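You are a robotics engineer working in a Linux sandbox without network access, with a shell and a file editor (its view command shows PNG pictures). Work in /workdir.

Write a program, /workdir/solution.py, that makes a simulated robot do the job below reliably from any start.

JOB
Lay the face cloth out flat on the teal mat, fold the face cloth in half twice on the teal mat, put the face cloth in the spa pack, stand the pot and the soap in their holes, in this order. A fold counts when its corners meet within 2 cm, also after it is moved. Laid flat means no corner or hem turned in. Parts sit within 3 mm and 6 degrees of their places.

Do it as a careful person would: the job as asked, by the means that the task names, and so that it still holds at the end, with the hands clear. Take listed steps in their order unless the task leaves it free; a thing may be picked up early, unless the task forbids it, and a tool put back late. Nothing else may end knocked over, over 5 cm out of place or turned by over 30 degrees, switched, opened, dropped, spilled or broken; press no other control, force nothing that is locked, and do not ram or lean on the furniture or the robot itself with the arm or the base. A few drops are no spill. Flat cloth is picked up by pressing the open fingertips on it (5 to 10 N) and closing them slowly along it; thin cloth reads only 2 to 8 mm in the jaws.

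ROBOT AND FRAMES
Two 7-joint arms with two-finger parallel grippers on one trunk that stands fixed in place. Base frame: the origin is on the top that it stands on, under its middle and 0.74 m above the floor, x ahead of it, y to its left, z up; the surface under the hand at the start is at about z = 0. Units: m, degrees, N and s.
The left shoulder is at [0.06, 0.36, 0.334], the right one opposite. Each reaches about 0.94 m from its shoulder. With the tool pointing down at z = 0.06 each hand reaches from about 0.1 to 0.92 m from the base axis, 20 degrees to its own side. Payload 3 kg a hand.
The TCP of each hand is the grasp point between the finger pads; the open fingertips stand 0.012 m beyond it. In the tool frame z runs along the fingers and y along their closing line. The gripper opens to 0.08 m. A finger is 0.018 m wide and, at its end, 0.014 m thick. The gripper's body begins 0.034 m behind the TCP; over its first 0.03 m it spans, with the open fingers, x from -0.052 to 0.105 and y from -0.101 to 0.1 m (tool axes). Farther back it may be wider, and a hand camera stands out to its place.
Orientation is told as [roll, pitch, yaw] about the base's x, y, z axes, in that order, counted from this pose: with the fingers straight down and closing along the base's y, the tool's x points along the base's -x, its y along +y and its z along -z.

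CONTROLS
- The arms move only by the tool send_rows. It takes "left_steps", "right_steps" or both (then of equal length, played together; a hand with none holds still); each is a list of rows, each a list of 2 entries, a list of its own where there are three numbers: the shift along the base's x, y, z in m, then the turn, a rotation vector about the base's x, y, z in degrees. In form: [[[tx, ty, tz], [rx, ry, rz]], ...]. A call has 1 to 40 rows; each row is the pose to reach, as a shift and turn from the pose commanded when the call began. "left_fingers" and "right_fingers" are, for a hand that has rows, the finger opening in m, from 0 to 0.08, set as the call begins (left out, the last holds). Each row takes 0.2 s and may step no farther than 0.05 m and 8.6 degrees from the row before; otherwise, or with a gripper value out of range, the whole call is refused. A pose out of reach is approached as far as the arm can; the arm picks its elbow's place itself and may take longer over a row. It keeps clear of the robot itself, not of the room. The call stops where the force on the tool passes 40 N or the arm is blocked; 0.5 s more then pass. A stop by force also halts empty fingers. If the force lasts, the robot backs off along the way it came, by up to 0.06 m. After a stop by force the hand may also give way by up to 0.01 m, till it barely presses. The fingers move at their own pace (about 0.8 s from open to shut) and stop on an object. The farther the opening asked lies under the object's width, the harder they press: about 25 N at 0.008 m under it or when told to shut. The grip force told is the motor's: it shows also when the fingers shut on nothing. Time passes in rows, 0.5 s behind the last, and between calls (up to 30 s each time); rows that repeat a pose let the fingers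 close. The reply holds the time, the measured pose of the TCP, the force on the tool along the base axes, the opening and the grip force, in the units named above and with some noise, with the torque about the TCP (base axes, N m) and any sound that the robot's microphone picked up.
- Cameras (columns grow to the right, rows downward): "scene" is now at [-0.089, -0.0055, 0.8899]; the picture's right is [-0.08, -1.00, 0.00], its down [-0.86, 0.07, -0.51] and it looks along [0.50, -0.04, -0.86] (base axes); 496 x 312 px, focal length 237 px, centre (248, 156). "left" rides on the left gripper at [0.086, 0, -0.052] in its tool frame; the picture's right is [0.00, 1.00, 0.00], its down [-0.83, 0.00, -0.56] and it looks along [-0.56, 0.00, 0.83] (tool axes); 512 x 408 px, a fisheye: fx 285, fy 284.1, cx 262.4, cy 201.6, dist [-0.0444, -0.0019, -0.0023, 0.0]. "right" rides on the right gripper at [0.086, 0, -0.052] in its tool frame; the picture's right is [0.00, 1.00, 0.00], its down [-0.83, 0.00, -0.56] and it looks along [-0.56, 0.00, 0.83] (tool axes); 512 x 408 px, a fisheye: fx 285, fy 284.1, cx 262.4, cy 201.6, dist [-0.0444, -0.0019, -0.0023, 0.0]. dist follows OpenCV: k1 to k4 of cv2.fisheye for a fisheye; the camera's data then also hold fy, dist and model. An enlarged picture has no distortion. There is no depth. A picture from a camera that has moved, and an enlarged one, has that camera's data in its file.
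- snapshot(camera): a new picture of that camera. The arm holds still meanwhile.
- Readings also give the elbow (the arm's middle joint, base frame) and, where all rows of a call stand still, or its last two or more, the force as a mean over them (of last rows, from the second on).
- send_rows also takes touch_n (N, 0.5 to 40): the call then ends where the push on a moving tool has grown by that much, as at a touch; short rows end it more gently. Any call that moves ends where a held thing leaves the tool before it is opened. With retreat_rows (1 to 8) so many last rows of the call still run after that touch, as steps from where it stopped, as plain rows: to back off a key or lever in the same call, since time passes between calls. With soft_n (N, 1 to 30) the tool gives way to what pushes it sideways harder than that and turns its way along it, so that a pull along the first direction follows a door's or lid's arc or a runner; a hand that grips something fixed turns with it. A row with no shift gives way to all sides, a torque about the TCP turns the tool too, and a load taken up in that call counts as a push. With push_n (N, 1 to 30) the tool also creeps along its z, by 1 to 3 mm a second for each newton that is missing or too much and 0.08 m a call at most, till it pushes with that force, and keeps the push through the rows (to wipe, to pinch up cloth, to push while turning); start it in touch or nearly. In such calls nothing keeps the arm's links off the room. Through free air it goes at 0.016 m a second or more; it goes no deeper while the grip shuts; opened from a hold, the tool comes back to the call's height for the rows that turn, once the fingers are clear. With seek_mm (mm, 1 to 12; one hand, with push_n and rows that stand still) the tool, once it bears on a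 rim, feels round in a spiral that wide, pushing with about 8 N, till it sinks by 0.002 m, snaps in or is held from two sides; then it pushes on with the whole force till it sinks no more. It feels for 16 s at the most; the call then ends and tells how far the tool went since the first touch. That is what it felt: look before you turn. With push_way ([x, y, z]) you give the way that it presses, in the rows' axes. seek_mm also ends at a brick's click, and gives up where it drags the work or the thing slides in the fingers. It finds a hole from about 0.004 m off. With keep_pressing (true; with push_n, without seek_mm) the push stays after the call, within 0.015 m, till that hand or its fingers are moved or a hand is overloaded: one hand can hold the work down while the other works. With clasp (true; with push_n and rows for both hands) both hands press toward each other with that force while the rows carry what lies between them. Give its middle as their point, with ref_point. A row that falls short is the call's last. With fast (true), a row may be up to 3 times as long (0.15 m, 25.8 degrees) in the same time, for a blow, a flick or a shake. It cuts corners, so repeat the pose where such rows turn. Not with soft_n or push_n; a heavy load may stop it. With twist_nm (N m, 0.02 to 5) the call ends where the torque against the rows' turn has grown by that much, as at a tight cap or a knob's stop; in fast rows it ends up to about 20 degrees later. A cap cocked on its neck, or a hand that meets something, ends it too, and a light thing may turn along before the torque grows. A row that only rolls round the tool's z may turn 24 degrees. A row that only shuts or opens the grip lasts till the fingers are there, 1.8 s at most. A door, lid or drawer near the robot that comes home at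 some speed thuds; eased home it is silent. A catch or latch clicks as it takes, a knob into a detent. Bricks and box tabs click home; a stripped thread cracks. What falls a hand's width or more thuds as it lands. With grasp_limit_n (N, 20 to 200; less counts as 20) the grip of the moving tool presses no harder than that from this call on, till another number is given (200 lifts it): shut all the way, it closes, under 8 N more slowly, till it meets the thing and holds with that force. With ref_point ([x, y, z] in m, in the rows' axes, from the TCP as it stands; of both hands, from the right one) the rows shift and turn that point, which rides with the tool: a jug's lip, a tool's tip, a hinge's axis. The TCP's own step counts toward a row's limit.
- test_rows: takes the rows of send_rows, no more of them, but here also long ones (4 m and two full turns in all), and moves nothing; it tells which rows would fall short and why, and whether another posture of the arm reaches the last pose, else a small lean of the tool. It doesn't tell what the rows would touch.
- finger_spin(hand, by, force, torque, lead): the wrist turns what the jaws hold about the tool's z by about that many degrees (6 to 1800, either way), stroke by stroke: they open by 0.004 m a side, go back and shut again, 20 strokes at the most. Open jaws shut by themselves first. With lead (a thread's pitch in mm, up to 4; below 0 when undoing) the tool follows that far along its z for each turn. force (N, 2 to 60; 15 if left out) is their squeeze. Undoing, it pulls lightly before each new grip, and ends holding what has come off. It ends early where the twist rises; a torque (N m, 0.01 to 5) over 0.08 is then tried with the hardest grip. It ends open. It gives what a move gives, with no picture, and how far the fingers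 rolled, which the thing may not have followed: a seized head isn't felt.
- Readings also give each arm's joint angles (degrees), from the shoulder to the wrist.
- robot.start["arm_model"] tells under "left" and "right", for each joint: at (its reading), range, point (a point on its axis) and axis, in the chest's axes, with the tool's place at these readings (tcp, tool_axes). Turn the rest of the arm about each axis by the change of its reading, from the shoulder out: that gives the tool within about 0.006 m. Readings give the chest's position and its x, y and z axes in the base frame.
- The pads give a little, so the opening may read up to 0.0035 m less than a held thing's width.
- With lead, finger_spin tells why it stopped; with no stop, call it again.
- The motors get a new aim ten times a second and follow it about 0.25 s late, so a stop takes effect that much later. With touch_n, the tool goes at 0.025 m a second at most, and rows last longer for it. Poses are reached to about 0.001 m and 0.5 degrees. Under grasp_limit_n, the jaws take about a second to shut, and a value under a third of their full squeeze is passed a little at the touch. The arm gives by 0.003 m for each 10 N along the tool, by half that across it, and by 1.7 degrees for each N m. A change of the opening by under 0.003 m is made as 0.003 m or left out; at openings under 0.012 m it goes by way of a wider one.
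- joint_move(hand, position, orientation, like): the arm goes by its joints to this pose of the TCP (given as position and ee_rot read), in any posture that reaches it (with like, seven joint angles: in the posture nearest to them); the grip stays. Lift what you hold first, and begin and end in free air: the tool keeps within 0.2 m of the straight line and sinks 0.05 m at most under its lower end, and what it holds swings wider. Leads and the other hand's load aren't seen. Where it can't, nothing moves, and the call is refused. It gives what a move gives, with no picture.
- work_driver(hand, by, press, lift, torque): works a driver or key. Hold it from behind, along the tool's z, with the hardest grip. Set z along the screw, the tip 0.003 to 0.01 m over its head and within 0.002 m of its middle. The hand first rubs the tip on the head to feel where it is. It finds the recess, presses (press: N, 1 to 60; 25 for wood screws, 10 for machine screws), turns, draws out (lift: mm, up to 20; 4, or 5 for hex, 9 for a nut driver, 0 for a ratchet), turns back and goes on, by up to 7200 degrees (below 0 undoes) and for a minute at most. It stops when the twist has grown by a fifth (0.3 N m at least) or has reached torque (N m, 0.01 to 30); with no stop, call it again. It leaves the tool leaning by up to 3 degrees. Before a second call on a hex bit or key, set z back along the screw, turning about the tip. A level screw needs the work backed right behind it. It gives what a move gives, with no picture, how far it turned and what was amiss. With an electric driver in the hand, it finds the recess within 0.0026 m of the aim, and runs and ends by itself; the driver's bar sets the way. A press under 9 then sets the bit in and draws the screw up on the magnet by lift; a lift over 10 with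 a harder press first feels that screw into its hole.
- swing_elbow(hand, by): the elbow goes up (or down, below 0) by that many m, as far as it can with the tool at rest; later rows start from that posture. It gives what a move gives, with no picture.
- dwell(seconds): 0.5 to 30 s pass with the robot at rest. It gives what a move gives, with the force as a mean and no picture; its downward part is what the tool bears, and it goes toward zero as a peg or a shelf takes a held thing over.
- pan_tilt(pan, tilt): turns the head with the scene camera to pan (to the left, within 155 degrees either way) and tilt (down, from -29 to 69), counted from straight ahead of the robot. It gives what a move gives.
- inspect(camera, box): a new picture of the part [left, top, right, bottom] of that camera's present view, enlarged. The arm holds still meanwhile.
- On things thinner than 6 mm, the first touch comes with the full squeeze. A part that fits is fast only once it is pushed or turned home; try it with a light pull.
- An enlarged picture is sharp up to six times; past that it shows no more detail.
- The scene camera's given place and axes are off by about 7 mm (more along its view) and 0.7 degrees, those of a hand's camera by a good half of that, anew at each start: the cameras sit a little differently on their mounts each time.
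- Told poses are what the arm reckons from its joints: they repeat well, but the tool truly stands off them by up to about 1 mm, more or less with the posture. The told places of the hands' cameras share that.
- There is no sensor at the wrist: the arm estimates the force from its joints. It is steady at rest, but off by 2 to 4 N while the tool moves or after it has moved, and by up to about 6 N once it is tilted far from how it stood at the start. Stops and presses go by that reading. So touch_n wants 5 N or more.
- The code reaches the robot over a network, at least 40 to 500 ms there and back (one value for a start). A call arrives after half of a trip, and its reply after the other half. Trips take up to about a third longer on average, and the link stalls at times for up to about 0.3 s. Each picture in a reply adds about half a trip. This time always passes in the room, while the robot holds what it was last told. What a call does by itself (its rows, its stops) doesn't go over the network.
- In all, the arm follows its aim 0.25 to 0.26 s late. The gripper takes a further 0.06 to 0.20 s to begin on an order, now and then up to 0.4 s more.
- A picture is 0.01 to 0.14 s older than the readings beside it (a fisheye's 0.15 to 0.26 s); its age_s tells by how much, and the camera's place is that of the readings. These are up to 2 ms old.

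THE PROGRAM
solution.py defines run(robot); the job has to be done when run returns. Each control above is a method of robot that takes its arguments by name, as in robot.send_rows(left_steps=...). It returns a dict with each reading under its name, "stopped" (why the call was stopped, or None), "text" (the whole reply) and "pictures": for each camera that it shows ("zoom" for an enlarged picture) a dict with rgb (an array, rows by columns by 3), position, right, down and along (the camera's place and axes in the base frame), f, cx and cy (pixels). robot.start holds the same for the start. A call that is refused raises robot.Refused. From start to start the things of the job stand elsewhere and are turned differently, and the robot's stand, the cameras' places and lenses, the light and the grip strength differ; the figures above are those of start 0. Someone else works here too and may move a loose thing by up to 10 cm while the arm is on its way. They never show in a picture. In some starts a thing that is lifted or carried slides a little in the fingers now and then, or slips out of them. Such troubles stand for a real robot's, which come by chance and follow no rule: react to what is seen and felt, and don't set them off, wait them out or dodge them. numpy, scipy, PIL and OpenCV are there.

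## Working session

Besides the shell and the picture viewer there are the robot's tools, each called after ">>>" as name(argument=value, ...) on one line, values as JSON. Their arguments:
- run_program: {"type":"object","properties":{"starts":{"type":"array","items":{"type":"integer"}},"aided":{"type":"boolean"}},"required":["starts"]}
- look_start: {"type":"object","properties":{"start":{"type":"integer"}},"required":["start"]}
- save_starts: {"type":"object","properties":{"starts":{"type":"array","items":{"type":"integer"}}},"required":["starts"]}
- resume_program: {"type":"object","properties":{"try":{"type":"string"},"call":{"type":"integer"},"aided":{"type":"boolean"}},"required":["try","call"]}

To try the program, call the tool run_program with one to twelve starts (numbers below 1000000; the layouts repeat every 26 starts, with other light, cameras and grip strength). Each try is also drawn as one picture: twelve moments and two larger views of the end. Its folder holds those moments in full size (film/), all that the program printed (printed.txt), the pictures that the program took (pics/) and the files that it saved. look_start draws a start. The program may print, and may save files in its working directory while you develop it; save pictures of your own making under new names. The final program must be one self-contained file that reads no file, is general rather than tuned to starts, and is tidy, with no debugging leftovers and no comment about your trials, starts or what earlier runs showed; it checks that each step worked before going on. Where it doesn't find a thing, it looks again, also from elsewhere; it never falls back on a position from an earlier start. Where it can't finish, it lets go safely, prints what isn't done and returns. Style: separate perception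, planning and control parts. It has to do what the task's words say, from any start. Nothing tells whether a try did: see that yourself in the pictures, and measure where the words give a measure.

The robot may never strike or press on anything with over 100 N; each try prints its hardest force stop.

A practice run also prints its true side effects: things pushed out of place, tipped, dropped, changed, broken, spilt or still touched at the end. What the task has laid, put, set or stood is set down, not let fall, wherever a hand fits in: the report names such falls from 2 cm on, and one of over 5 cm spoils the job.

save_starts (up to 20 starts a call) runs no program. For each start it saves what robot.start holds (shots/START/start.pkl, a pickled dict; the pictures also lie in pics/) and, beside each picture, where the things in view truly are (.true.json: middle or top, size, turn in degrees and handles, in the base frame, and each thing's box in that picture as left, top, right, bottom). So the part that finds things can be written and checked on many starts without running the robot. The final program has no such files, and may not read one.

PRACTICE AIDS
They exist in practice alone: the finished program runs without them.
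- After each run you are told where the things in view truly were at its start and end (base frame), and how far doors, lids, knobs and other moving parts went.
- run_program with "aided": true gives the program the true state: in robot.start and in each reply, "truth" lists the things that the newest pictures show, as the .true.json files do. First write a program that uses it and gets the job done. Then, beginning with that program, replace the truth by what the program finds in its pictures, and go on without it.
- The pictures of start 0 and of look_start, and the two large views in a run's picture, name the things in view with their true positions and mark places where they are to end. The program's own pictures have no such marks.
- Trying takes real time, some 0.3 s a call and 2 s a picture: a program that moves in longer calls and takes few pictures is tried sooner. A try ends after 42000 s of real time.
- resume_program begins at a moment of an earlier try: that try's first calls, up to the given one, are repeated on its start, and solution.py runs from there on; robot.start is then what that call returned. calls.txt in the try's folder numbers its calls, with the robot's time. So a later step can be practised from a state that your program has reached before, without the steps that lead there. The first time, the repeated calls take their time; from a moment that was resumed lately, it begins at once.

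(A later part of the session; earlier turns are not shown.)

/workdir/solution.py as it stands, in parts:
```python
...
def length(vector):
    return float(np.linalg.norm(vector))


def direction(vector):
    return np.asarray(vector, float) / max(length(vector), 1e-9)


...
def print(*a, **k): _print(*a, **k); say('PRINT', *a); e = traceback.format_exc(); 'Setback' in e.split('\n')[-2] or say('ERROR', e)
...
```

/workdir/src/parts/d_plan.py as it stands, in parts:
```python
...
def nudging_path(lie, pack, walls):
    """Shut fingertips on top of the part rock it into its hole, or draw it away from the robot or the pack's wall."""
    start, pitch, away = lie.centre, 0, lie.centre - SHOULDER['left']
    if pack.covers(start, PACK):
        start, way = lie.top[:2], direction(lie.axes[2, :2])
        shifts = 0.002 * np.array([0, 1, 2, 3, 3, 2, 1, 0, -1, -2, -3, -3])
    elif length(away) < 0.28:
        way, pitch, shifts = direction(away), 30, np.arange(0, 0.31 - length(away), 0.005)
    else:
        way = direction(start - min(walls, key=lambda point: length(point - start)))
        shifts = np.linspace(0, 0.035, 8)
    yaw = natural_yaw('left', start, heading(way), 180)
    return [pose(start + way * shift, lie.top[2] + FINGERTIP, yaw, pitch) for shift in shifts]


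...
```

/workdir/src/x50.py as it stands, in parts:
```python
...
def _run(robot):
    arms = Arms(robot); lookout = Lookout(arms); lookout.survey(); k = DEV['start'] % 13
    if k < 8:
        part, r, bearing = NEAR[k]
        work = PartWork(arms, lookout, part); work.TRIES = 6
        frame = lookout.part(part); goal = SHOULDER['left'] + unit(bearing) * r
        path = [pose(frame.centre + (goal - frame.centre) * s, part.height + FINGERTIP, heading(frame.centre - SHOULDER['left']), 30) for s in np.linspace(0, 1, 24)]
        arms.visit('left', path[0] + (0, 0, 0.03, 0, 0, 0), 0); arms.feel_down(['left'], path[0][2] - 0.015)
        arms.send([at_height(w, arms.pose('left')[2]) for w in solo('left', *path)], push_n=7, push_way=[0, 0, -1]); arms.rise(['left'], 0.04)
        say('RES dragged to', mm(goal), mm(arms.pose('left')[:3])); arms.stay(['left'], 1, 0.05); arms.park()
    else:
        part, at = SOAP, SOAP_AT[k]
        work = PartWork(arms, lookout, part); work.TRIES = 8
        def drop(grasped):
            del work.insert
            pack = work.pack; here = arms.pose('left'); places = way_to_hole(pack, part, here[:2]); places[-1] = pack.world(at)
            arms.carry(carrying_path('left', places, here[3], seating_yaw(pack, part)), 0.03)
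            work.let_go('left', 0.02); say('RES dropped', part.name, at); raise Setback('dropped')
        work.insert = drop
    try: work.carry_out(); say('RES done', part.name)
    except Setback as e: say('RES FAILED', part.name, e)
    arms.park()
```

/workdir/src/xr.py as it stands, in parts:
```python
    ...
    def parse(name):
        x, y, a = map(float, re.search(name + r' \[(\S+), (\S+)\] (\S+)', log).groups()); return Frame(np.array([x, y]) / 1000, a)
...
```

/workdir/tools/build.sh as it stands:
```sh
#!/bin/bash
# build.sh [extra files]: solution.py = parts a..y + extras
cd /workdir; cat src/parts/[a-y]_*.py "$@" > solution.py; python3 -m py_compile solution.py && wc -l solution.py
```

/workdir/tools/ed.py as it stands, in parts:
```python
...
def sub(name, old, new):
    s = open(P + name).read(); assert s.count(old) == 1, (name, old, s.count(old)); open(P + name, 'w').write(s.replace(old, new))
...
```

```bash
cd /workdir; PYTHONPATH=tools python3 - <<'E'
from ed import *
sub('d_plan.py', "direction(away), 30, np.arange(0, 0.31 - length(away), 0.005)", "direction(away), 40, np.arange(0, 0.30 - length(away), 0.005)")
E
sed -i "s/SHOULDER\['left'\]), 30) for s/SHOULDER['left']), 40) for s/" src/x50.py; tools/build.sh src/parts/z_dev.py src/x50.py; grep -n ", 40) for s" solution.py
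```

```text
2223 solution.py
2208:        path = [pose(frame.centre + (goal - frame.centre) * s, part.height + FINGERTIP, heading(frame.centre - SHOULDER['left']), 40) for s in np.linspace(0, 1, 24)]
```

>>> run_program(starts=[234,235,236,237,238,240,241], aided=true)

```text
start 234: the program ran to its end; ended at 171 s after 104 calls; force stops 1, the hardest at 40 N; side effects: none; picture: runs/051_start234/film.png
truly, at the start (base frame, m): face cloth middle [0.298, -0.378, 0.018], its own corners [[0.174, -0.421, 0.016], [0.349, -0.494, 0.007], [0.415, -0.358, 0.007], [0.242, -0.256, 0.011]], 40% lying open; teal mat top [0.5, -0.11, 0.0], turned 90.0 degrees; spa pack top [0.576, 0.206, 0.004], turned 85.0 degrees; spa pack middle [0.579, 0.244, 0.018], turned 85.0 degrees; night cream pot middle [0.403, 0.186, 0.016], turned 102.0 degrees; boxed soap middle [0.375, 0.302, 0.014], turned 14.0 degrees
truly, at the end (base frame, m): face cloth middle [0.298, -0.378, 0.018], its own corners [[0.174, -0.421, 0.016], [0.349, -0.494, 0.007], [0.415, -0.358, 0.007], [0.242, -0.256, 0.011]], 40% lying open; teal mat top [0.5, -0.11, 0.0], turned 90.0 degrees; spa pack top [0.576, 0.206, 0.004], turned 85.0 degrees; spa pack middle [0.58, 0.244, 0.018], turned 85.0 degrees; night cream pot middle [0.403, 0.186, 0.016], turned 102.0 degrees; boxed soap middle [0.553, 0.349, 0.022], turned 86.0 degrees; face cloth tray middle [0.3, -0.377, 0.02], turned 67.0 degrees

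start 235: the program ran to its end; ended at 188 s after 136 calls; force stops 0; side effects: none; picture: runs/051_start235/film.png
truly, at the start (base frame, m): face cloth middle [0.292, -0.282, 0.018], its own corners [[0.208, -0.384, 0.016], [0.396, -0.355, 0.007], [0.381, -0.204, 0.007], [0.181, -0.207, 0.011]], 40% lying open; teal mat top [0.5, -0.01, 0.0], turned 90.0 degrees; spa pack top [0.567, 0.307, 0.004], turned 90.0 degrees; spa pack middle [0.567, 0.345, 0.018], turned 90.0 degrees; night cream pot middle [0.375, 0.287, 0.016], turned 88.0 degrees; boxed soap middle [0.387, 0.362, 0.014], turned 117.0 degrees
truly, at the end (base frame, m): face cloth middle [0.292, -0.282, 0.018], its own corners [[0.208, -0.384, 0.016], [0.396, -0.355, 0.007], [0.381, -0.204, 0.007], [0.181, -0.207, 0.011]], 40% lying open; teal mat top [0.5, -0.01, 0.0], turned 90.0 degrees; spa pack top [0.567, 0.307, 0.004], turned 90.0 degrees; spa pack middle [0.566, 0.345, 0.018], turned 90.0 degrees; night cream pot middle [0.375, 0.287, 0.016], turned 88.0 degrees; boxed soap middle [0.532, 0.448, 0.022], turned 90.0 degrees; face cloth tray middle [0.292, -0.28, 0.02], turned 99.0 degrees

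start 236: the program ran to its end; ended at 138 s after 99 calls; force stops 0; side effects: none; picture: runs/051_start236/film.png
truly, at the start (base frame, m): face cloth middle [0.415, -0.277, 0.018], its own corners [[0.288, -0.312, 0.016], [0.457, -0.396, 0.007], [0.533, -0.265, 0.007], [0.367, -0.152, 0.011]], 40% lying open; teal mat top [0.5, -0.06, 0.0], turned 90.0 degrees; spa pack top [0.544, 0.489, 0.004], turned -81.0 degrees; spa pack middle [0.551, 0.452, 0.018], turned -81.0 degrees; night cream pot middle [0.418, 0.243, 0.016], turned 101.0 degrees; boxed soap middle [0.347, 0.32, 0.014], turned -52.0 degrees; face cloth tray middle [0.416, -0.276, 0.02], turned 64.0 degrees
truly, at the end (base frame, m): face cloth middle [0.415, -0.277, 0.018], its own corners [[0.288, -0.312, 0.016], [0.457, -0.396, 0.007], [0.533, -0.265, 0.007], [0.367, -0.152, 0.011]], 40% lying open; teal mat top [0.5, -0.06, 0.0], turned 90.0 degrees; spa pack top [0.545, 0.489, 0.004], turned -81.0 degrees; spa pack middle [0.551, 0.452, 0.018], turned -81.0 degrees; night cream pot middle [0.418, 0.243, 0.016], turned 101.0 degrees; boxed soap middle [0.603, 0.356, 0.022], turned -81.0 degrees; face cloth tray middle [0.416, -0.276, 0.02], turned 64.0 degrees

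start 237: the program ran to its end; ended at 137 s after 99 calls; force stops 0; side effects: none; picture: runs/051_start237/film.png
truly, at the start (base frame, m): face cloth middle [0.413, -0.247, 0.018], its own corners [[0.392, -0.378, 0.016], [0.54, -0.259, 0.007], [0.452, -0.136, 0.007], [0.28, -0.239, 0.011]], 40% lying open; teal mat top [0.5, -0.01, 0.0], turned 90.0 degrees; spa pack top [0.577, 0.306, 0.004], turned 87.0 degrees; spa pack middle [0.579, 0.344, 0.018], turned 87.0 degrees; night cream pot middle [0.401, 0.279, 0.016], turned 80.0 degrees; boxed soap middle [0.369, 0.351, 0.014], turned 114.0 degrees; face cloth tray middle [0.413, -0.246, 0.02], turned 129.0 degrees
truly, at the end (base frame, m): face cloth middle [0.413, -0.247, 0.018], its own corners [[0.392, -0.378, 0.016], [0.54, -0.259, 0.007], [0.452, -0.136, 0.007], [0.28, -0.239, 0.011]], 40% lying open; teal mat top [0.5, -0.01, 0.0], turned 90.0 degrees; spa pack top [0.577, 0.306, 0.004], turned 87.0 degrees; spa pack middle [0.579, 0.344, 0.018], turned 87.0 degrees; night cream pot middle [0.401, 0.279, 0.016], turned 80.0 degrees; boxed soap middle [0.548, 0.448, 0.022], turned 88.0 degrees; face cloth tray middle [0.413, -0.246, 0.02], turned 129.0 degrees

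start 238: the program ran to its end; ended at 151 s after 103 calls; force stops 2, the hardest at 40 N; side effects: none; picture: runs/051_start238/film.png
truly, at the start (base frame, m): face cloth middle [0.322, -0.268, 0.018], its own corners [[0.191, -0.284, 0.016], [0.346, -0.393, 0.007], [0.441, -0.274, 0.007], [0.294, -0.137, 0.011]], 40% lying open; teal mat top [0.5, -0.01, 0.0], turned 90.0 degrees; spa pack top [0.575, 0.305, 0.004], turned 89.0 degrees; spa pack middle [0.576, 0.343, 0.018], turned 89.0 degrees; night cream pot middle [0.41, 0.259, 0.016], turned 104.0 degrees; boxed soap middle [0.379, 0.374, 0.014], turned -87.0 degrees; face cloth tray middle [0.324, -0.268, 0.02], turned 55.0 degrees
truly, at the end (base frame, m): face cloth middle [0.322, -0.268, 0.018], its own corners [[0.191, -0.284, 0.016], [0.346, -0.393, 0.007], [0.441, -0.274, 0.007], [0.294, -0.137, 0.011]], 40% lying open; teal mat top [0.5, -0.01, 0.0], turned 90.0 degrees; spa pack top [0.578, 0.306, 0.004], turned 89.0 degrees; spa pack middle [0.579, 0.344, 0.018], turned 89.0 degrees; night cream pot middle [0.41, 0.259, 0.016], turned 104.0 degrees; boxed soap middle [0.546, 0.448, 0.022], turned -91.0 degrees; face cloth tray middle [0.324, -0.268, 0.02], turned 55.0 degrees

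start 240: the program ran to its end; ended at 193 s after 111 calls; force stops 0; side effects: none; picture: runs/051_start240/film.png
truly, at the start (base frame, m): face cloth middle [0.281, -0.318, 0.018], its own corners [[0.19, -0.414, 0.016], [0.379, -0.398, 0.007], [0.375, -0.247, 0.007], [0.175, -0.237, 0.011]], 40% lying open; teal mat top [0.5, -0.01, 0.0], turned 90.0 degrees; spa pack top [0.559, 0.308, 0.004], turned 80.0 degrees; spa pack middle [0.565, 0.345, 0.018], turned 80.0 degrees; night cream pot middle [0.371, 0.248, 0.016], turned 94.0 degrees; boxed soap middle [0.33, 0.356, 0.014], turned 54.0 degrees
truly, at the end (base frame, m): face cloth middle [0.281, -0.318, 0.018], its own corners [[0.19, -0.414, 0.016], [0.379, -0.398, 0.007], [0.375, -0.247, 0.007], [0.175, -0.237, 0.011]], 40% lying open; teal mat top [0.5, -0.01, 0.0], turned 90.0 degrees; spa pack top [0.561, 0.309, 0.004], turned 80.0 degrees; spa pack middle [0.567, 0.346, 0.018], turned 80.0 degrees; night cream pot middle [0.371, 0.248, 0.016], turned 94.0 degrees; boxed soap middle [0.551, 0.454, 0.022], turned 80.0 degrees; face cloth tray middle [0.281, -0.317, 0.02], turned 95.0 degrees

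start 241: the program ran to its end; ended at 242 s after 181 calls; force stops 0; side effects: none; picture: runs/051_start241/film.png
truly, at the start (base frame, m): face cloth middle [0.47, -0.232, 0.018], its own corners [[0.422, -0.355, 0.016], [0.591, -0.27, 0.007], [0.53, -0.131, 0.007], [0.341, -0.196, 0.011]], 40% lying open; teal mat top [0.5, -0.01, 0.0], turned 90.0 degrees; spa pack top [0.579, 0.299, 0.004], turned 91.0 degrees; spa pack middle [0.578, 0.337, 0.018], turned 91.0 degrees; night cream pot middle [0.414, 0.274, 0.016], turned 92.0 degrees; boxed soap middle [0.361, 0.355, 0.014], turned 111.0 degrees; face cloth tray middle [0.47, -0.231, 0.02], turned 117.0 degrees
truly, at the end (base frame, m): face cloth middle [0.47, -0.232, 0.018], its own corners [[0.422, -0.355, 0.016], [0.591, -0.27, 0.007], [0.53, -0.131, 0.007], [0.341, -0.196, 0.011]], 40% lying open; teal mat top [0.5, -0.01, 0.0], turned 90.0 degrees; spa pack top [0.579, 0.299, 0.004], turned 91.0 degrees; spa pack middle [0.578, 0.337, 0.018], turned 91.0 degrees; night cream pot middle [0.629, 0.442, 0.024], turned -14.0 degrees; boxed soap middle [0.366, 0.359, 0.014], turned 112.0 degrees; face cloth tray middle [0.47, -0.231, 0.02], turned 117.0 degrees
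```

```bash
cd /workdir; for s in 234 238; do echo == $s; grep -B4 -A2 -E "force on the tool passed" runs/051_start$s/log.txt | cut -c1-190; done; echo; grep -B4 -A2 -E "force on the tool passed" runs/050_start270/log.txt runs/050_start236/log.txt -h | cut -c1-190; cat src/parts/c_cloth.py
```

```text
== 234
   0    0.0 >> survey
  13   13.3 mat [500.3, -109.6] 0.1 z0.0 {'name': 'teal mat', 'top': [0.5, -0.11, 0.0], 'size': [0.39, 0.39], 'yaw': 90.0}
  21   28.8 soap [374.7, 302.5] 14.5 z0.0 TRUE [375, 302] 14.0 tilt 0 foot 0.0
  23   32.6    TXT send_rows stopped in row 4 (left hand): the force on the tool passed its limit at 40 N (the readings are from after the stop); the commanded pose is now the measured one
  25   39.3 RES dragged to [230, 360] [229, 360, 80]
  32   49.4 pack [579.1, 243.9] 85.5 z0.0 TRUE [579, 244] 85.0 tilt 0 foot 0.0
== 238
  85  119.3 held [-0.   2.2] tcp [337.9, 460.8, 27.1, 3.5] TRUE [339, 461] -87.0 tilt 0 foot 0.0
  85  119.3 >> insert
  86  122.9 carried l w32.5 g21
  88  124.1 held [-1.   1.8] tcp [542.9, 449.0, 73.7, -1.2] TRUE [544, 449] -92.0 tilt 0 foot 0.047
  90  126.9    TXT send_rows stopped in row 3 (left hand): the force on the tool passed its limit at 40 N (the readings are from after the stop); the commanded pose is now the measured one
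  90  126.9 felt True 51.6 torque [-0.02, 0.28, 0.0]
  91  132.9    TXT send_rows the left tool went since the first touch: [-0.0011, -0.0016, -0.0078]
--
  93  136.2 rubbed
  94  137.5 felt True 35.7 torque [-0.12, 0.05, -0.01]
  94  137.5 left at [545, 447, 36] [-2. -1. -1.] w32.5
  96  140.7 >> is_seated
 101  147.5    TXT send_rows stopped in row 3 (left hand): the force on the tool passed its limit at 40 N (the readings are from after the stop); the commanded pose is now the measured one
 101  147.5 felt True 47.4 torque [0.02, 0.12, -0.05]
 102  148.6 RES seated soap True TRUE [546, 447] -92.0 tilt 0 foot 0.008 [-0.9 -1.2]

 121  211.2 pack [562.6, 342.2] 85.8 z0.0 TRUE [562, 343] 86.0 tilt 0 foot 0.0
 130  222.4 RES lie soap [534, 448, 28] tilt 34 lean -92 TRUE ([535, 447, 28], 28, [0.008, 0.047])
 131  222.4 righting left [534, 443, 32] yaw 177 open 50.9 wanted 1 pitch 1
 131  222.4 >> stand_up
 133  237.9    TXT send_rows stopped in row 4 (left hand): the force on the tool passed its limit at 40 N (the readings are from after the stop); the commanded pose is now the measured one
 135  240.9 grasped [535, 443, 37] w38.9
 135  240.9 >> set_on_mat
--
  85  114.6 held [0.6 0.6] tcp [354.8, 279.8, 27.3, 38.1] TRUE [355, 280] -52.0 tilt 0 foot 0.0
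  85  114.6 >> insert
  86  118.6 carried l w32.6 g17
  88  119.7 held [2.3 0.8] tcp [601.4, 356.3, 73.2, 9.5] TRUE [602, 356] -81.0 tilt 0 foot 0.046
  90  122.9    TXT send_rows stopped in row 3 (left hand): the force on the tool passed its limit at 40 N (the readings are from after the stop); the commanded pose is now the measured one
  90  122.9 felt True 35.0 torque [-0.11, -0.23, -0.05]
  90  122.9 left at [602, 356, 35] [9. 0. 0.] w32.6

# ---- the cloth ----

@dataclass
class Corner:
    point: np.ndarray
    angle: float
    index: int


class Outline:
    """The cloth's outline from above: evenly spaced points, counter-clockwise."""
    STEP = 0.001

    def __init__(self, points, area):
        ring = gaussian_filter1d(points, 1.5, axis=0, mode='wrap')
        ring = np.vstack([ring, ring[:1]])
        way = np.concatenate([[0], np.cumsum(np.linalg.norm(np.diff(ring, axis=0), axis=1))])
        self.points = np.stack([np.interp(np.arange(0, way[-1], self.STEP), way, ring[:, i]) for i in (0, 1)], 1)
        self.area = area
        self.box, self.size = enclosing_box(self.points)

    def stretch(self, first, last):
        return self.points[np.arange(first, last + 1) % len(self.points)]

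    def between(self, a, b):
        return self.stretch(a.index, a.index + (b.index - a.index) % len(self.points))

    def line(self, first, last):
        points = self.stretch(first, last)
        along = np.linalg.svd(points - points.mean(0))[2][0]
        return points.mean(0), along * np.sign(along @ (points[-1] - points[0]))

    @cached_property
    def corners(self):
        """The sharp outward bends, each where the lines of its two hems cross."""
        ahead = np.roll(self.points, -22, 0) - self.points
        behind = self.points - np.roll(self.points, 22, 0)
        bend = (np.degrees(np.arctan2(*ahead.T[::-1]) - np.arctan2(*behind.T[::-1])) + 150) % 360 - 150
        peaks = (bend > 40) & (bend >= maximum_filter1d(bend, 51, mode='wrap'))
        corners = []
        for i in np.flatnonzero(peaks):
            (p, into), (q, out) = self.line(i - 30, i - 6), self.line(i + 6, i + 30)
            crossing = p + into * np.linalg.lstsq(np.stack([into, -out], 1), q - p, rcond=None)[0][0]
            point = crossing if length(crossing - self.points[i]) < 0.006 else self.points[i]
            corners.append(Corner(point, 180 - (heading(out) - heading(into)) % 360, i))
        return corners

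    def bulge(self, a, b):
        """How far the outline strays from the straight line between two corners."""
        return float(np.abs((self.between(a, b) - a.point) @ left_of(direction(b.point - a.point))).max())

    def ripple(self, a, b):
        """The size of the worst small kink in the hem between two corners."""
        hem = self.between(a, b)[8:-8] @ left_of(direction(b.point - a.point))
        return float(np.abs(hem - gaussian_filter1d(hem, 10, mode='nearest'))[8:-8].max()) if len(hem) > 30 else 0.0

    def depth(self, point):
        """How far inside the outline the point lies."""
        return cv2.pointPolygonTest(np.float32(self.points * 1000), (point * 1000).tolist(), True) / 1000

    def reach(self, point, way, width=0.009):
        """How far the cloth extends from the point along a direction, within a lane of that half-width."""
        lane = self.points[np.abs((self.points - point) @ left_of(way)) < width]
        along = (lane - point) @ way
        return float(np.median(along[along > along.max() - 0.012])) if len(lane) else 0.0


def find_cloth(views, z, grid=TABLE):
    """The outline of what is taken for cloth, at that height, by all views that can tell."""
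    points = raised(grid.xy, z)
    seen = np.array([view.sees(points) for view in views])
    pink = np.array([view.shows('pink', points) for view in views]) & seen
    unsure = np.array([view.is_clipped(0, points) for view in views]) | ~seen
    blobs = grid.blobs(tidy((pink | unsure).all(0) & pink.any(0), 5), 0.05 * CLOTH ** 2)
    return Outline(*blobs[0]) if blobs else None


def cloth_in_tray(view, tray):
    outline = find_cloth([view], TRAY_RIM / 2, Grid.around(tray.centre, 0.24, 0.002))
    return outline if outline and tray.covers(outline.box.centre, TRAY) else None


def flat_corners(outline, slack=0.0):
    """The four corners, counter-clockwise, if the outline is that of the whole cloth lying flat."""
    corners = sorted(outline.corners, key=lambda corner: corner.angle)[:4]
    corners.sort(key=lambda corner: corner.index)
    if len(corners) < 4 or outline.area < 0.96 * CLOTH ** 2:
        return None
    for a, b in zip(corners, corners[1:] + corners[:1]):
        if abs(length(a.point - b.point) - CLOTH) > 0.0095 + slack or not 68 < a.angle < 100:
            return None
        if outline.bulge(a, b) > 0.016 or outline.ripple(a, b) > 0.002:
            return None
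    return np.array([corner.point for corner in corners])


def warp(outline, corners):
    """The way in which the flat cloth's hems bow out: two of them bulge and the other two are hollow."""
    bows = np.zeros(2)
    for a, b in zip(corners, np.roll(corners, -1, 0)):
        out = -left_of(direction(b - a))
        bows += out * outline.reach((a + b) / 2, out, 0.07)
    return bows


@dataclass
class Stack:
    """Folded cloth. Its frame's x points from the first crease to the hems, and its y along that crease."""
    outline: Outline
    frame: Frame
    views: list
    top: float

    @classmethod
    def seen(cls, views, guess, layers):
        top = guess.z + layers * LAYER - 0.001
        outline = find_cloth(views, top - LAYER / 2, Grid.around(guess.centre, 0.24, 0.001))
        if outline is None:
            raise Setback('the folded cloth is not where it was left')
        return cls(outline, Frame(outline.box.centre, nearest_turn(outline.box.yaw, guess.yaw, 90), guess.z), views, top)

    def extent(self, axis, sign, lane):
        """How far the cloth reaches from the middle along one of its axes, in the lane at that offset."""
        start = self.frame.centre + self.frame.axes[1 - axis] * lane
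        return self.outline.reach(start, self.frame.axes[axis] * sign, 0.006)

    def tip(self, side):
        """How far any layer reaches along the frame's axes, at the hems' corner on that side."""
        local = self.frame.local(self.outline.points) * (1, side)
        return local[local.sum(1) > local.sum(1).max() - 0.025].max(0) * (1, side)

    def is_curled(self):
        """Whether an edge runs across the middle of the top face."""
        middle = raised(self.frame.world(Grid.around(np.zeros(2), 0.048, 0.0005).xy), self.top)
        return np.percentile(self.views[0].edges(middle, 1.5), 99) > 0.033


def silhouette_tips(grid, mask):
    """The corners of the patch in the mask that point along the grid's diagonal."""
    for outline, _ in grid.blobs(tidy(mask), 0.02 ** 2)[:1]:
        ring = cv2.approxPolyDP(np.float32(outline * 1000), 0.45, True)[:, 0] / 1000
        for before, tip, after in zip(np.roll(ring, 1, 0), ring, np.roll(ring, -1, 0)):
            into, out = direction(tip - before), direction(after - tip)
            is_inside = (tip > grid.xy[0, 0] + 0.01).all() and (tip < grid.xy[-1, -1] - 0.002).all()
            if is_inside and into @ out < 0.7 and left_of(into) @ out > 0 and (into - out).min() > -0.1:
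                yield tip


def meeting_points(rays):
    """Where rays from different views meet, with the height. A ray is its view's number, its foot and its slope."""
    numbers, feet, slopes = map(np.array, zip(*rays))
    heights = np.arange(-0.002, 0.03, 0.00025)
    places = feet + slopes * heights[:, None, None]
    misses = np.linalg.norm(places[:, :, None] - places[:, None], axis=-1)
    nearness = np.maximum(1 - misses / 0.0022, 0) * (numbers[:, None] != numbers)
    while nearness.sum(2).max() > 0.5:
        level, ray = np.unravel_index(nearness.sum(2).argmax(), nearness.shape[:2])
        bundle = np.append(np.flatnonzero(nearness[level, ray] > 0.2), ray)
        yield np.append(places[level, bundle].mean(0), heights[level])
        nearness[:, bundle] = nearness[:, :, bundle] = 0


class Corners:
    """The cloth's corners where they lie on one another, from sharp views of which the first is from above.

    They are told along the hems and away from the second crease, with their heights over the ground.
    """
    GRID = Grid((-0.055, 0.025), (-0.055, 0.025), 0.00025)

    def __init__(self, square, side, views):
        frame, ground = Frame(square.frame.world(square.tip(side)), square.frame.yaw), square.frame.z
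        plane = frame.world(self.GRID.xy * (1, side))
        rays = [(number, tip, (frame.local(view.place[:2]) * (1, side) - tip) / (view.place[2] - ground))
                for number, view in enumerate(views)
                for tip in silhouette_tips(self.GRID, view.shows('pink', raised(plane, ground)))]
        edges = np.max([view.edges(raised(plane, square.top), 1.2) for view in views], 0)
        faces = [face for face, _ in self.GRID.blobs(tidy(edges < 0.021, 9, 1), 0.02 ** 2)]
        self.standing_out = [point for point in meeting_points(rays) if point[2] > 0] if rays else []
        self.from_above = [tip + slope * 2 * LAYER for number, tip, slope in rays if number == 0]
        self.top = outermost(min(faces, key=lambda face: face.sum(1).min()), 45) + 0.0015 if faces else None

    @property
    def are_made_out(self):
        return self.top is not None and len(self.standing_out) > 0

    @property
    def second(self):
        """The corner that is taken for that of the second layer."""
        low = [corner for corner in self.standing_out if corner[2] < 2.35 * LAYER]
        return max(low, key=lambda corner: corner[0]) if low else min(self.standing_out, key=lambda corner: corner[2])

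    def gap(self, hidden):
        """How far apart they lie. A lowest corner that is out of sight is taken to lie that far in from the second."""
        points = [self.top, *self.from_above, *(corner[:2] for corner in self.standing_out)]
        if min(corner[2] for corner in self.standing_out) > 1.25 * LAYER:
            points.append(self.second[:2] - hidden)
        return max(length(a - b) for a in points for b in points)

    def gap_on_mat(self):
        return self.gap((0.004, 0.008)) if self.are_made_out else np.inf

    def gap_in_pack(self):
        """The wall may have turned the lowest corner under; the second one then stands too high or too low."""
        is_sound = self.are_made_out and 1.35 * LAYER < self.second[2] < 2.35 * LAYER
        return self.gap((0.010, 0.004)) if is_sound else np.inf


def check_strip(strip):
    """The cloth must be folded in half, hem on hem."""
    widths = [strip.extent(0, 1, lane) + strip.extent(0, -1, lane) for lane in (-0.12, 0.12)]
    if strip.outline.area > 0.545 * CLOTH ** 2 or not 0.295 < strip.outline.size[0] < 0.325 or max(widths) > 0.158:
        raise Setback('the corners do not meet after the first fold')


def check_square(square):
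    if square.outline.size[0] > 0.19:
        raise Setback('the cloth is not folded to a square')


def check_in_bay(square, pack):
    bay = Frame(pack.world(BAY), pack.yaw)
    if np.abs(bay.local(square.outline.points)).max() > 0.11:
        raise Setback('the cloth does not lie within the bay')
```

```bash
cd /workdir; cp -r src/parts src/parts51; tools/build.sh; grep -n -i -E "DEV|DBG|truth|debug|open\(|pickle|experiment|TODO|start [0-9]" solution.py; python3 - <<'E'
import ast,re
s=open('solution.py').read(); t=ast.parse(s)
names=[n.name for n in ast.walk(t) if isinstance(n,(ast.FunctionDef,ast.ClassDef))]+[x.id for n in t.body if isinstance(n,ast.Assign) for tt in n.targets for x in ast.walk(tt) if isinstance(x,ast.Name)]+[a.asname or a.name for n in t.body if isinstance(n,(ast.Import,ast.ImportFrom)) for a in n.names]
print('unused:',[n for n in set(names) if len(re.findall(r'\b'+n+r'\b',s))<2], 'longest line',max(map(len,s.split('\n'))))
E
timeout 300 python3 tools/dry.py 234 2>&1 | tail -5; md5sum solution.py; cp solution.py src/final_a.py
```

```text
2056 solution.py
unused: [] longest line 135
dry ok 593 997
Not done: lay out, fold and stow the cloth (the cloth does not lie flat)
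Not done: stand the pot in its hole
Not done: stand the soap in its hole
985a7be6aae90140cbb9f4c8d1bfc9a2  solution.py
```

>>> run_program(starts=[13,14,15,16,17,18,19,20,21,22,23,24])

```text
start 13: the program ran to its end; ended at 1194 s after 671 calls; force stops 0; side effects: none; picture: runs/052_start13/film.png
truly, at the start (base frame, m): face cloth middle [0.343, -0.267, 0.018], its own corners [[0.256, -0.367, 0.016], [0.444, -0.344, 0.007], [0.435, -0.193, 0.007], [0.235, -0.189, 0.011]], 40% lying open; teal mat top [0.5, -0.01, 0.0], turned 90.0 degrees; spa pack top [0.567, 0.307, 0.004], turned 90.0 degrees; spa pack middle [0.567, 0.345, 0.018], turned 90.0 degrees; night cream pot middle [0.409, 0.253, 0.016], turned 69.0 degrees; boxed soap middle [0.332, 0.354, 0.014], turned -140.0 degrees; face cloth tray middle [0.344, -0.266, 0.02], turned 97.0 degrees
truly, at the end (base frame, m): face cloth middle [0.571, 0.311, 0.019], its own corners [[0.624, 0.22, 0.011], [0.634, 0.226, 0.019], [0.618, 0.228, 0.027], [0.628, 0.238, 0.008]], 26% lying open; teal mat top [0.5, -0.01, 0.0], turned 90.0 degrees; spa pack top [0.567, 0.307, 0.004], turned 90.0 degrees; spa pack middle [0.567, 0.345, 0.018], turned 90.0 degrees; night cream pot middle [0.619, 0.448, 0.024], turned -70.0 degrees; boxed soap middle [0.532, 0.447, 0.022], turned -90.0 degrees; face cloth tray middle [0.342, -0.265, 0.02], turned 94.0 degrees

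start 14: the program ran to its end; ended at 769 s after 446 calls; force stops 0; side effects: none; picture: runs/052_start14/film.png
truly, at the start (base frame, m): face cloth middle [0.404, -0.221, 0.018], its own corners [[0.333, -0.332, 0.016], [0.516, -0.282, 0.007], [0.483, -0.133, 0.007], [0.285, -0.161, 0.011]], 40% lying open; teal mat top [0.5, -0.01, 0.0], turned 90.0 degrees; spa pack top [0.567, 0.307, 0.004], turned 90.0 degrees; spa pack middle [0.567, 0.345, 0.018], turned 90.0 degrees; night cream pot middle [0.403, 0.258, 0.016], turned 90.0 degrees; boxed soap middle [0.415, 0.38, 0.014], turned -159.0 degrees; face cloth tray middle [0.404, -0.22, 0.02], turned 106.0 degrees
truly, at the end (base frame, m): face cloth middle [0.566, 0.308, 0.018], its own corners [[0.607, 0.215, 0.012], [0.616, 0.219, 0.02], [0.601, 0.219, 0.029], [0.609, 0.222, 0.007]], 26% lying open; teal mat top [0.5, -0.01, 0.0], turned 90.0 degrees; spa pack top [0.569, 0.308, 0.004], turned 89.0 degrees; spa pack middle [0.569, 0.346, 0.018], turned 89.0 degrees; night cream pot middle [0.622, 0.449, 0.024], turned 82.0 degrees; boxed soap middle [0.535, 0.45, 0.022], turned -91.0 degrees; face cloth tray middle [0.404, -0.217, 0.02], turned 105.0 degrees

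start 15: the program ran to its end; ended at 1370 s after 683 calls; force stops 0; side effects: none; picture: runs/052_start15/film.png
truly, at the start (base frame, m): face cloth middle [0.469, -0.224, 0.018], its own corners [[0.391, -0.33, 0.016], [0.577, -0.291, 0.007], [0.554, -0.141, 0.007], [0.354, -0.156, 0.011]], 40% lying open; teal mat top [0.5, -0.01, 0.0], turned 90.0 degrees; spa pack top [0.566, 0.303, 0.004], turned 92.0 degrees; spa pack middle [0.565, 0.341, 0.018], turned 92.0 degrees; night cream pot middle [0.379, 0.284, 0.016], turned 67.0 degrees; boxed soap middle [0.357, 0.349, 0.014], turned 98.0 degrees; face cloth tray middle [0.469, -0.223, 0.02], turned 102.0 degrees
truly, at the end (base frame, m): face cloth middle [0.564, 0.301, 0.019], its own corners [[0.598, 0.396, 0.011], [0.606, 0.394, 0.021], [0.593, 0.394, 0.025], [0.604, 0.384, 0.007]], 26% lying open; teal mat top [0.5, -0.01, 0.0], turned 90.0 degrees; spa pack top [0.566, 0.303, 0.004], turned 92.0 degrees; spa pack middle [0.565, 0.341, 0.018], turned 92.0 degrees; night cream pot middle [0.614, 0.446, 0.024], turned 67.0 degrees; boxed soap middle [0.527, 0.442, 0.022], turned 92.0 degrees; face cloth tray middle [0.472, -0.223, 0.02], turned 102.0 degrees

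start 16: the program ran to its end; ended at 414 s after 269 calls; force stops 0; side effects: none; picture: runs/052_start16/film.png
truly, at the start (base frame, m): face cloth middle [0.429, -0.3, 0.018], its own corners [[0.358, -0.412, 0.016], [0.54, -0.36, 0.007], [0.508, -0.212, 0.007], [0.309, -0.24, 0.011]], 40% lying open; teal mat top [0.5, -0.01, 0.0], turned 90.0 degrees; spa pack top [0.569, 0.299, 0.004], turned 91.0 degrees; spa pack middle [0.568, 0.337, 0.018], turned 91.0 degrees; night cream pot middle [0.401, 0.292, 0.016], turned 88.0 degrees; boxed soap middle [0.399, 0.393, 0.014], turned 22.0 degrees; face cloth tray middle [0.429, -0.299, 0.02], turned 106.0 degrees
truly, at the end (base frame, m): face cloth middle [0.573, 0.29, 0.018], its own corners [[0.636, 0.374, 0.012], [0.639, 0.364, 0.02], [0.623, 0.367, 0.025], [0.632, 0.372, 0.007]], 26% lying open; teal mat top [0.5, -0.01, 0.0], turned 90.0 degrees; spa pack top [0.567, 0.299, 0.004], turned 92.0 degrees; spa pack middle [0.566, 0.337, 0.018], turned 92.0 degrees; night cream pot middle [0.615, 0.441, 0.024], turned 88.0 degrees; boxed soap middle [0.529, 0.439, 0.022], turned 92.0 degrees; face cloth tray middle [0.437, -0.318, 0.02], turned 108.0 degrees

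start 17: the program ran to its end; ended at 1115 s after 610 calls; force stops 0; side effects: none; picture: runs/052_start17/film.png
truly, at the start (base frame, m): face cloth middle [0.374, -0.263, 0.018], its own corners [[0.283, -0.358, 0.016], [0.472, -0.344, 0.007], [0.469, -0.192, 0.007], [0.269, -0.18, 0.011]], 40% lying open; teal mat top [0.5, -0.01, 0.0], turned 90.0 degrees; spa pack top [0.569, 0.3, 0.004], turned 88.0 degrees; spa pack middle [0.571, 0.338, 0.018], turned 88.0 degrees; night cream pot middle [0.417, 0.261, 0.016], turned 91.0 degrees; boxed soap middle [0.335, 0.376, 0.014], turned 8.0 degrees; face cloth tray middle [0.375, -0.262, 0.02], turned 94.0 degrees
truly, at the end (base frame, m): face cloth middle [0.574, 0.29, 0.017], its own corners [[0.642, 0.375, 0.012], [0.636, 0.363, 0.007], [0.636, 0.361, 0.028], [0.643, 0.363, 0.02]], 26% lying open; teal mat top [0.5, -0.01, 0.0], turned 90.0 degrees; spa pack top [0.571, 0.302, 0.004], turned 88.0 degrees; spa pack middle [0.572, 0.34, 0.018], turned 88.0 degrees; night cream pot middle [0.629, 0.441, 0.024], turned -29.0 degrees; boxed soap middle [0.54, 0.443, 0.022], turned 88.0 degrees; face cloth tray middle [0.378, -0.258, 0.02], turned 95.0 degrees

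start 18: the program ran to its end; ended at 937 s after 571 calls; force stops 0; side effects: none; picture: runs/052_start18/film.png
truly, at the start (base frame, m): face cloth middle [0.426, -0.278, 0.018], its own corners [[0.404, -0.409, 0.016], [0.552, -0.29, 0.007], [0.465, -0.167, 0.007], [0.293, -0.269, 0.011]], 40% lying open; teal mat top [0.5, -0.01, 0.0], turned 90.0 degrees; spa pack top [0.546, 0.298, 0.004], turned 88.0 degrees; spa pack middle [0.547, 0.336, 0.018], turned 88.0 degrees; night cream pot middle [0.392, 0.299, 0.016], turned 101.0 degrees; boxed soap middle [0.379, 0.405, 0.014], turned 146.0 degrees; face cloth tray middle [0.426, -0.277, 0.02], turned 129.0 degrees
truly, at the end (base frame, m): face cloth middle [0.558, 0.288, 0.019], its own corners [[0.623, 0.369, 0.01], [0.625, 0.363, 0.017], [0.614, 0.363, 0.024], [0.626, 0.351, 0.007]], 24% lying open; teal mat top [0.5, -0.01, 0.0], turned 90.0 degrees; spa pack top [0.549, 0.299, 0.004], turned 88.0 degrees; spa pack middle [0.551, 0.337, 0.018], turned 88.0 degrees; night cream pot middle [0.608, 0.438, 0.024], turned -100.0 degrees; boxed soap middle [0.521, 0.44, 0.022], turned 87.0 degrees; face cloth tray middle [0.421, -0.281, 0.02], turned 131.0 degrees

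start 19: the program ran to its end; ended at 1129 s after 564 calls; force stops 0; side effects: none; picture: runs/052_start19/film.png
truly, at the start (base frame, m): face cloth middle [0.291, -0.233, 0.018], its own corners [[0.16, -0.25, 0.016], [0.316, -0.358, 0.007], [0.409, -0.238, 0.007], [0.261, -0.103, 0.011]], 40% lying open; teal mat top [0.5, -0.01, 0.0], turned 90.0 degrees; spa pack top [0.564, 0.305, 0.004], turned 83.0 degrees; spa pack middle [0.569, 0.342, 0.018], turned 83.0 degrees; night cream pot middle [0.387, 0.269, 0.016], turned 81.0 degrees; boxed soap middle [0.374, 0.36, 0.014], turned -114.0 degrees; face cloth tray middle [0.292, -0.232, 0.02], turned 55.0 degrees
truly, at the end (base frame, m): face cloth middle [0.564, 0.309, 0.018], its own corners [[0.591, 0.209, 0.012], [0.6, 0.211, 0.019], [0.584, 0.214, 0.026], [0.6, 0.222, 0.007]], 26% lying open; teal mat top [0.5, -0.01, 0.0], turned 90.0 degrees; spa pack top [0.566, 0.308, 0.004], turned 83.0 degrees; spa pack middle [0.571, 0.345, 0.018], turned 83.0 degrees; night cream pot middle [0.636, 0.44, 0.024], turned 81.0 degrees; boxed soap middle [0.55, 0.451, 0.022], turned -97.0 degrees; face cloth tray middle [0.323, -0.243, 0.02], turned 66.0 degrees

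start 20: the program ran to its end; ended at 1789 s after 1036 calls; force stops 0; side effects: none; picture: runs/052_start20/film.png
truly, at the start (base frame, m): face cloth middle [0.385, -0.28, 0.018], its own corners [[0.287, -0.368, 0.016], [0.476, -0.368, 0.007], [0.485, -0.216, 0.007], [0.286, -0.19, 0.011]], 40% lying open; teal mat top [0.5, -0.01, 0.0], turned 90.0 degrees; spa pack top [0.581, 0.305, 0.004], turned 87.0 degrees; spa pack middle [0.583, 0.343, 0.018], turned 87.0 degrees; night cream pot middle [0.387, 0.276, 0.016], turned 91.0 degrees; boxed soap middle [0.393, 0.361, 0.014], turned -7.0 degrees; face cloth tray middle [0.386, -0.279, 0.02], turned 90.0 degrees
truly, at the end (base frame, m): face cloth middle [0.572, 0.303, 0.018], its own corners [[0.626, 0.392, 0.014], [0.621, 0.379, 0.007], [0.624, 0.387, 0.026], [0.633, 0.387, 0.016]], 27% lying open; teal mat top [0.5, -0.01, 0.0], turned 90.0 degrees; spa pack top [0.585, 0.305, 0.004], turned 86.0 degrees; spa pack middle [0.587, 0.343, 0.018], turned 86.0 degrees; night cream pot middle [0.646, 0.442, 0.024], turned 91.0 degrees; boxed soap middle [0.56, 0.448, 0.022], turned -94.0 degrees; face cloth tray middle [0.388, -0.291, 0.02], turned 91.0 degrees

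start 21: the program ran to its end; ended at 956 s after 544 calls; force stops 0; side effects: none; picture: runs/052_start21/film.png
truly, at the start (base frame, m): face cloth middle [0.474, -0.235, 0.018], its own corners [[0.447, -0.364, 0.016], [0.6, -0.252, 0.007], [0.517, -0.125, 0.007], [0.341, -0.221, 0.011]], 40% lying open; teal mat top [0.5, -0.01, 0.0], turned 90.0 degrees; spa pack top [0.55, 0.468, 0.004], turned -91.0 degrees; spa pack middle [0.55, 0.43, 0.018], turned -91.0 degrees; night cream pot middle [0.391, 0.3, 0.016], turned 91.0 degrees; boxed soap middle [0.33, 0.345, 0.014], turned -172.0 degrees; face cloth tray middle [0.474, -0.234, 0.02], turned 126.0 degrees
truly, at the end (base frame, m): face cloth middle [0.549, 0.464, 0.02], its own corners [[0.604, 0.547, 0.01], [0.6, 0.534, 0.007], [0.604, 0.545, 0.025], [0.618, 0.544, 0.02]], 26% lying open; teal mat top [0.5, -0.01, 0.0], turned 90.0 degrees; spa pack top [0.55, 0.468, 0.004], turned -91.0 degrees; spa pack middle [0.55, 0.43, 0.018], turned -91.0 degrees; night cream pot middle [0.496, 0.329, 0.024], turned 51.0 degrees; boxed soap middle [0.582, 0.327, 0.022], turned -91.0 degrees; face cloth tray middle [0.47, -0.235, 0.02], turned 126.0 degrees

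start 22: the program ran to its end; ended at 780 s after 488 calls; force stops 0; side effects: none; picture: runs/052_start22/film.png
truly, at the start (base frame, m): face cloth middle [0.351, -0.248, 0.018], its own corners [[0.293, -0.367, 0.016], [0.469, -0.295, 0.007], [0.419, -0.152, 0.007], [0.225, -0.202, 0.011]], 40% lying open; teal mat top [0.5, -0.01, 0.0], turned 90.0 degrees; spa pack top [0.574, 0.308, 0.004], turned 93.0 degrees; spa pack middle [0.573, 0.346, 0.018], turned 93.0 degrees; night cream pot middle [0.409, 0.295, 0.016], turned 94.0 degrees; boxed soap middle [0.375, 0.385, 0.014], turned 86.0 degrees; face cloth tray middle [0.351, -0.247, 0.02], turned 112.0 degrees
truly, at the end (base frame, m): face cloth middle [0.561, 0.297, 0.018], its own corners [[0.619, 0.388, 0.014], [0.611, 0.376, 0.007], [0.618, 0.371, 0.027], [0.623, 0.376, 0.023]], 26% lying open; teal mat top [0.5, -0.01, 0.0], turned 90.0 degrees; spa pack top [0.575, 0.308, 0.004], turned 92.0 degrees; spa pack middle [0.573, 0.346, 0.018], turned 92.0 degrees; night cream pot middle [0.62, 0.45, 0.024], turned 156.0 degrees; boxed soap middle [0.533, 0.447, 0.022], turned 92.0 degrees; face cloth tray middle [0.348, -0.244, 0.02], turned 114.0 degrees

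start 23: the program ran to its end; ended at 518 s after 244 calls; force stops 0; side effects: none; picture: runs/052_start23/film.png
truly, at the start (base frame, m): face cloth middle [0.291, -0.254, 0.018], its own corners [[0.206, -0.355, 0.016], [0.393, -0.329, 0.007], [0.381, -0.178, 0.007], [0.181, -0.178, 0.011]], 39% lying open; teal mat top [0.5, -0.01, 0.0], turned 90.0 degrees; spa pack top [0.548, 0.307, 0.004], turned 91.0 degrees; spa pack middle [0.547, 0.345, 0.018], turned 91.0 degrees; night cream pot middle [0.374, 0.244, 0.016], turned 83.0 degrees; boxed soap middle [0.328, 0.358, 0.014], turned -144.0 degrees
truly, at the end (base frame, m): face cloth middle [0.636, 0.009, 0.02], its own corners [[0.588, 0.108, 0.003], [0.721, 0.083, 0.003], [0.741, -0.002, 0.003], [0.676, -0.022, 0.003]], 29% lying open; teal mat top [0.5, -0.01, 0.0], turned 90.0 degrees; spa pack top [0.548, 0.307, 0.004], turned 91.0 degrees; spa pack middle [0.547, 0.345, 0.018], turned 91.0 degrees; night cream pot middle [0.374, 0.244, 0.016], turned 83.0 degrees; boxed soap middle [0.328, 0.358, 0.014], turned -144.0 degrees
Not done: lay out, fold and stow the cloth (a pose is out of reach)
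Not done: stand the pot in its hole
Not done: stand the soap in its hole

start 24: the program ran to its end; ended at 1059 s after 609 calls; force stops 0; side effects: none; picture: runs/052_start24/film.png
truly, at the start (base frame, m): face cloth middle [0.306, -0.316, 0.018], its own corners [[0.206, -0.402, 0.016], [0.395, -0.407, 0.007], [0.408, -0.256, 0.007], [0.21, -0.224, 0.011]], 39% lying open; teal mat top [0.5, -0.01, 0.0], turned 90.0 degrees; spa pack top [0.556, 0.299, 0.004], turned 94.0 degrees; spa pack middle [0.553, 0.337, 0.018], turned 94.0 degrees; night cream pot middle [0.386, 0.283, 0.016], turned 100.0 degrees; boxed soap middle [0.328, 0.385, 0.014], turned 63.0 degrees; face cloth tray middle [0.307, -0.315, 0.02], turned 89.0 degrees
truly, at the end (base frame, m): face cloth middle [0.538, 0.303, 0.019], its own corners [[0.598, 0.222, 0.007], [0.583, 0.228, 0.007], [0.602, 0.227, 0.025], [0.594, 0.219, 0.018]], 26% lying open; teal mat top [0.5, -0.01, 0.0], turned 90.0 degrees; spa pack top [0.56, 0.304, 0.004], turned 94.0 degrees; spa pack middle [0.557, 0.342, 0.018], turned 94.0 degrees; night cream pot middle [0.601, 0.448, 0.024], turned -122.0 degrees; boxed soap middle [0.515, 0.443, 0.022], turned 94.0 degrees; face cloth tray middle [0.307, -0.315, 0.02], turned 89.0 degrees
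```

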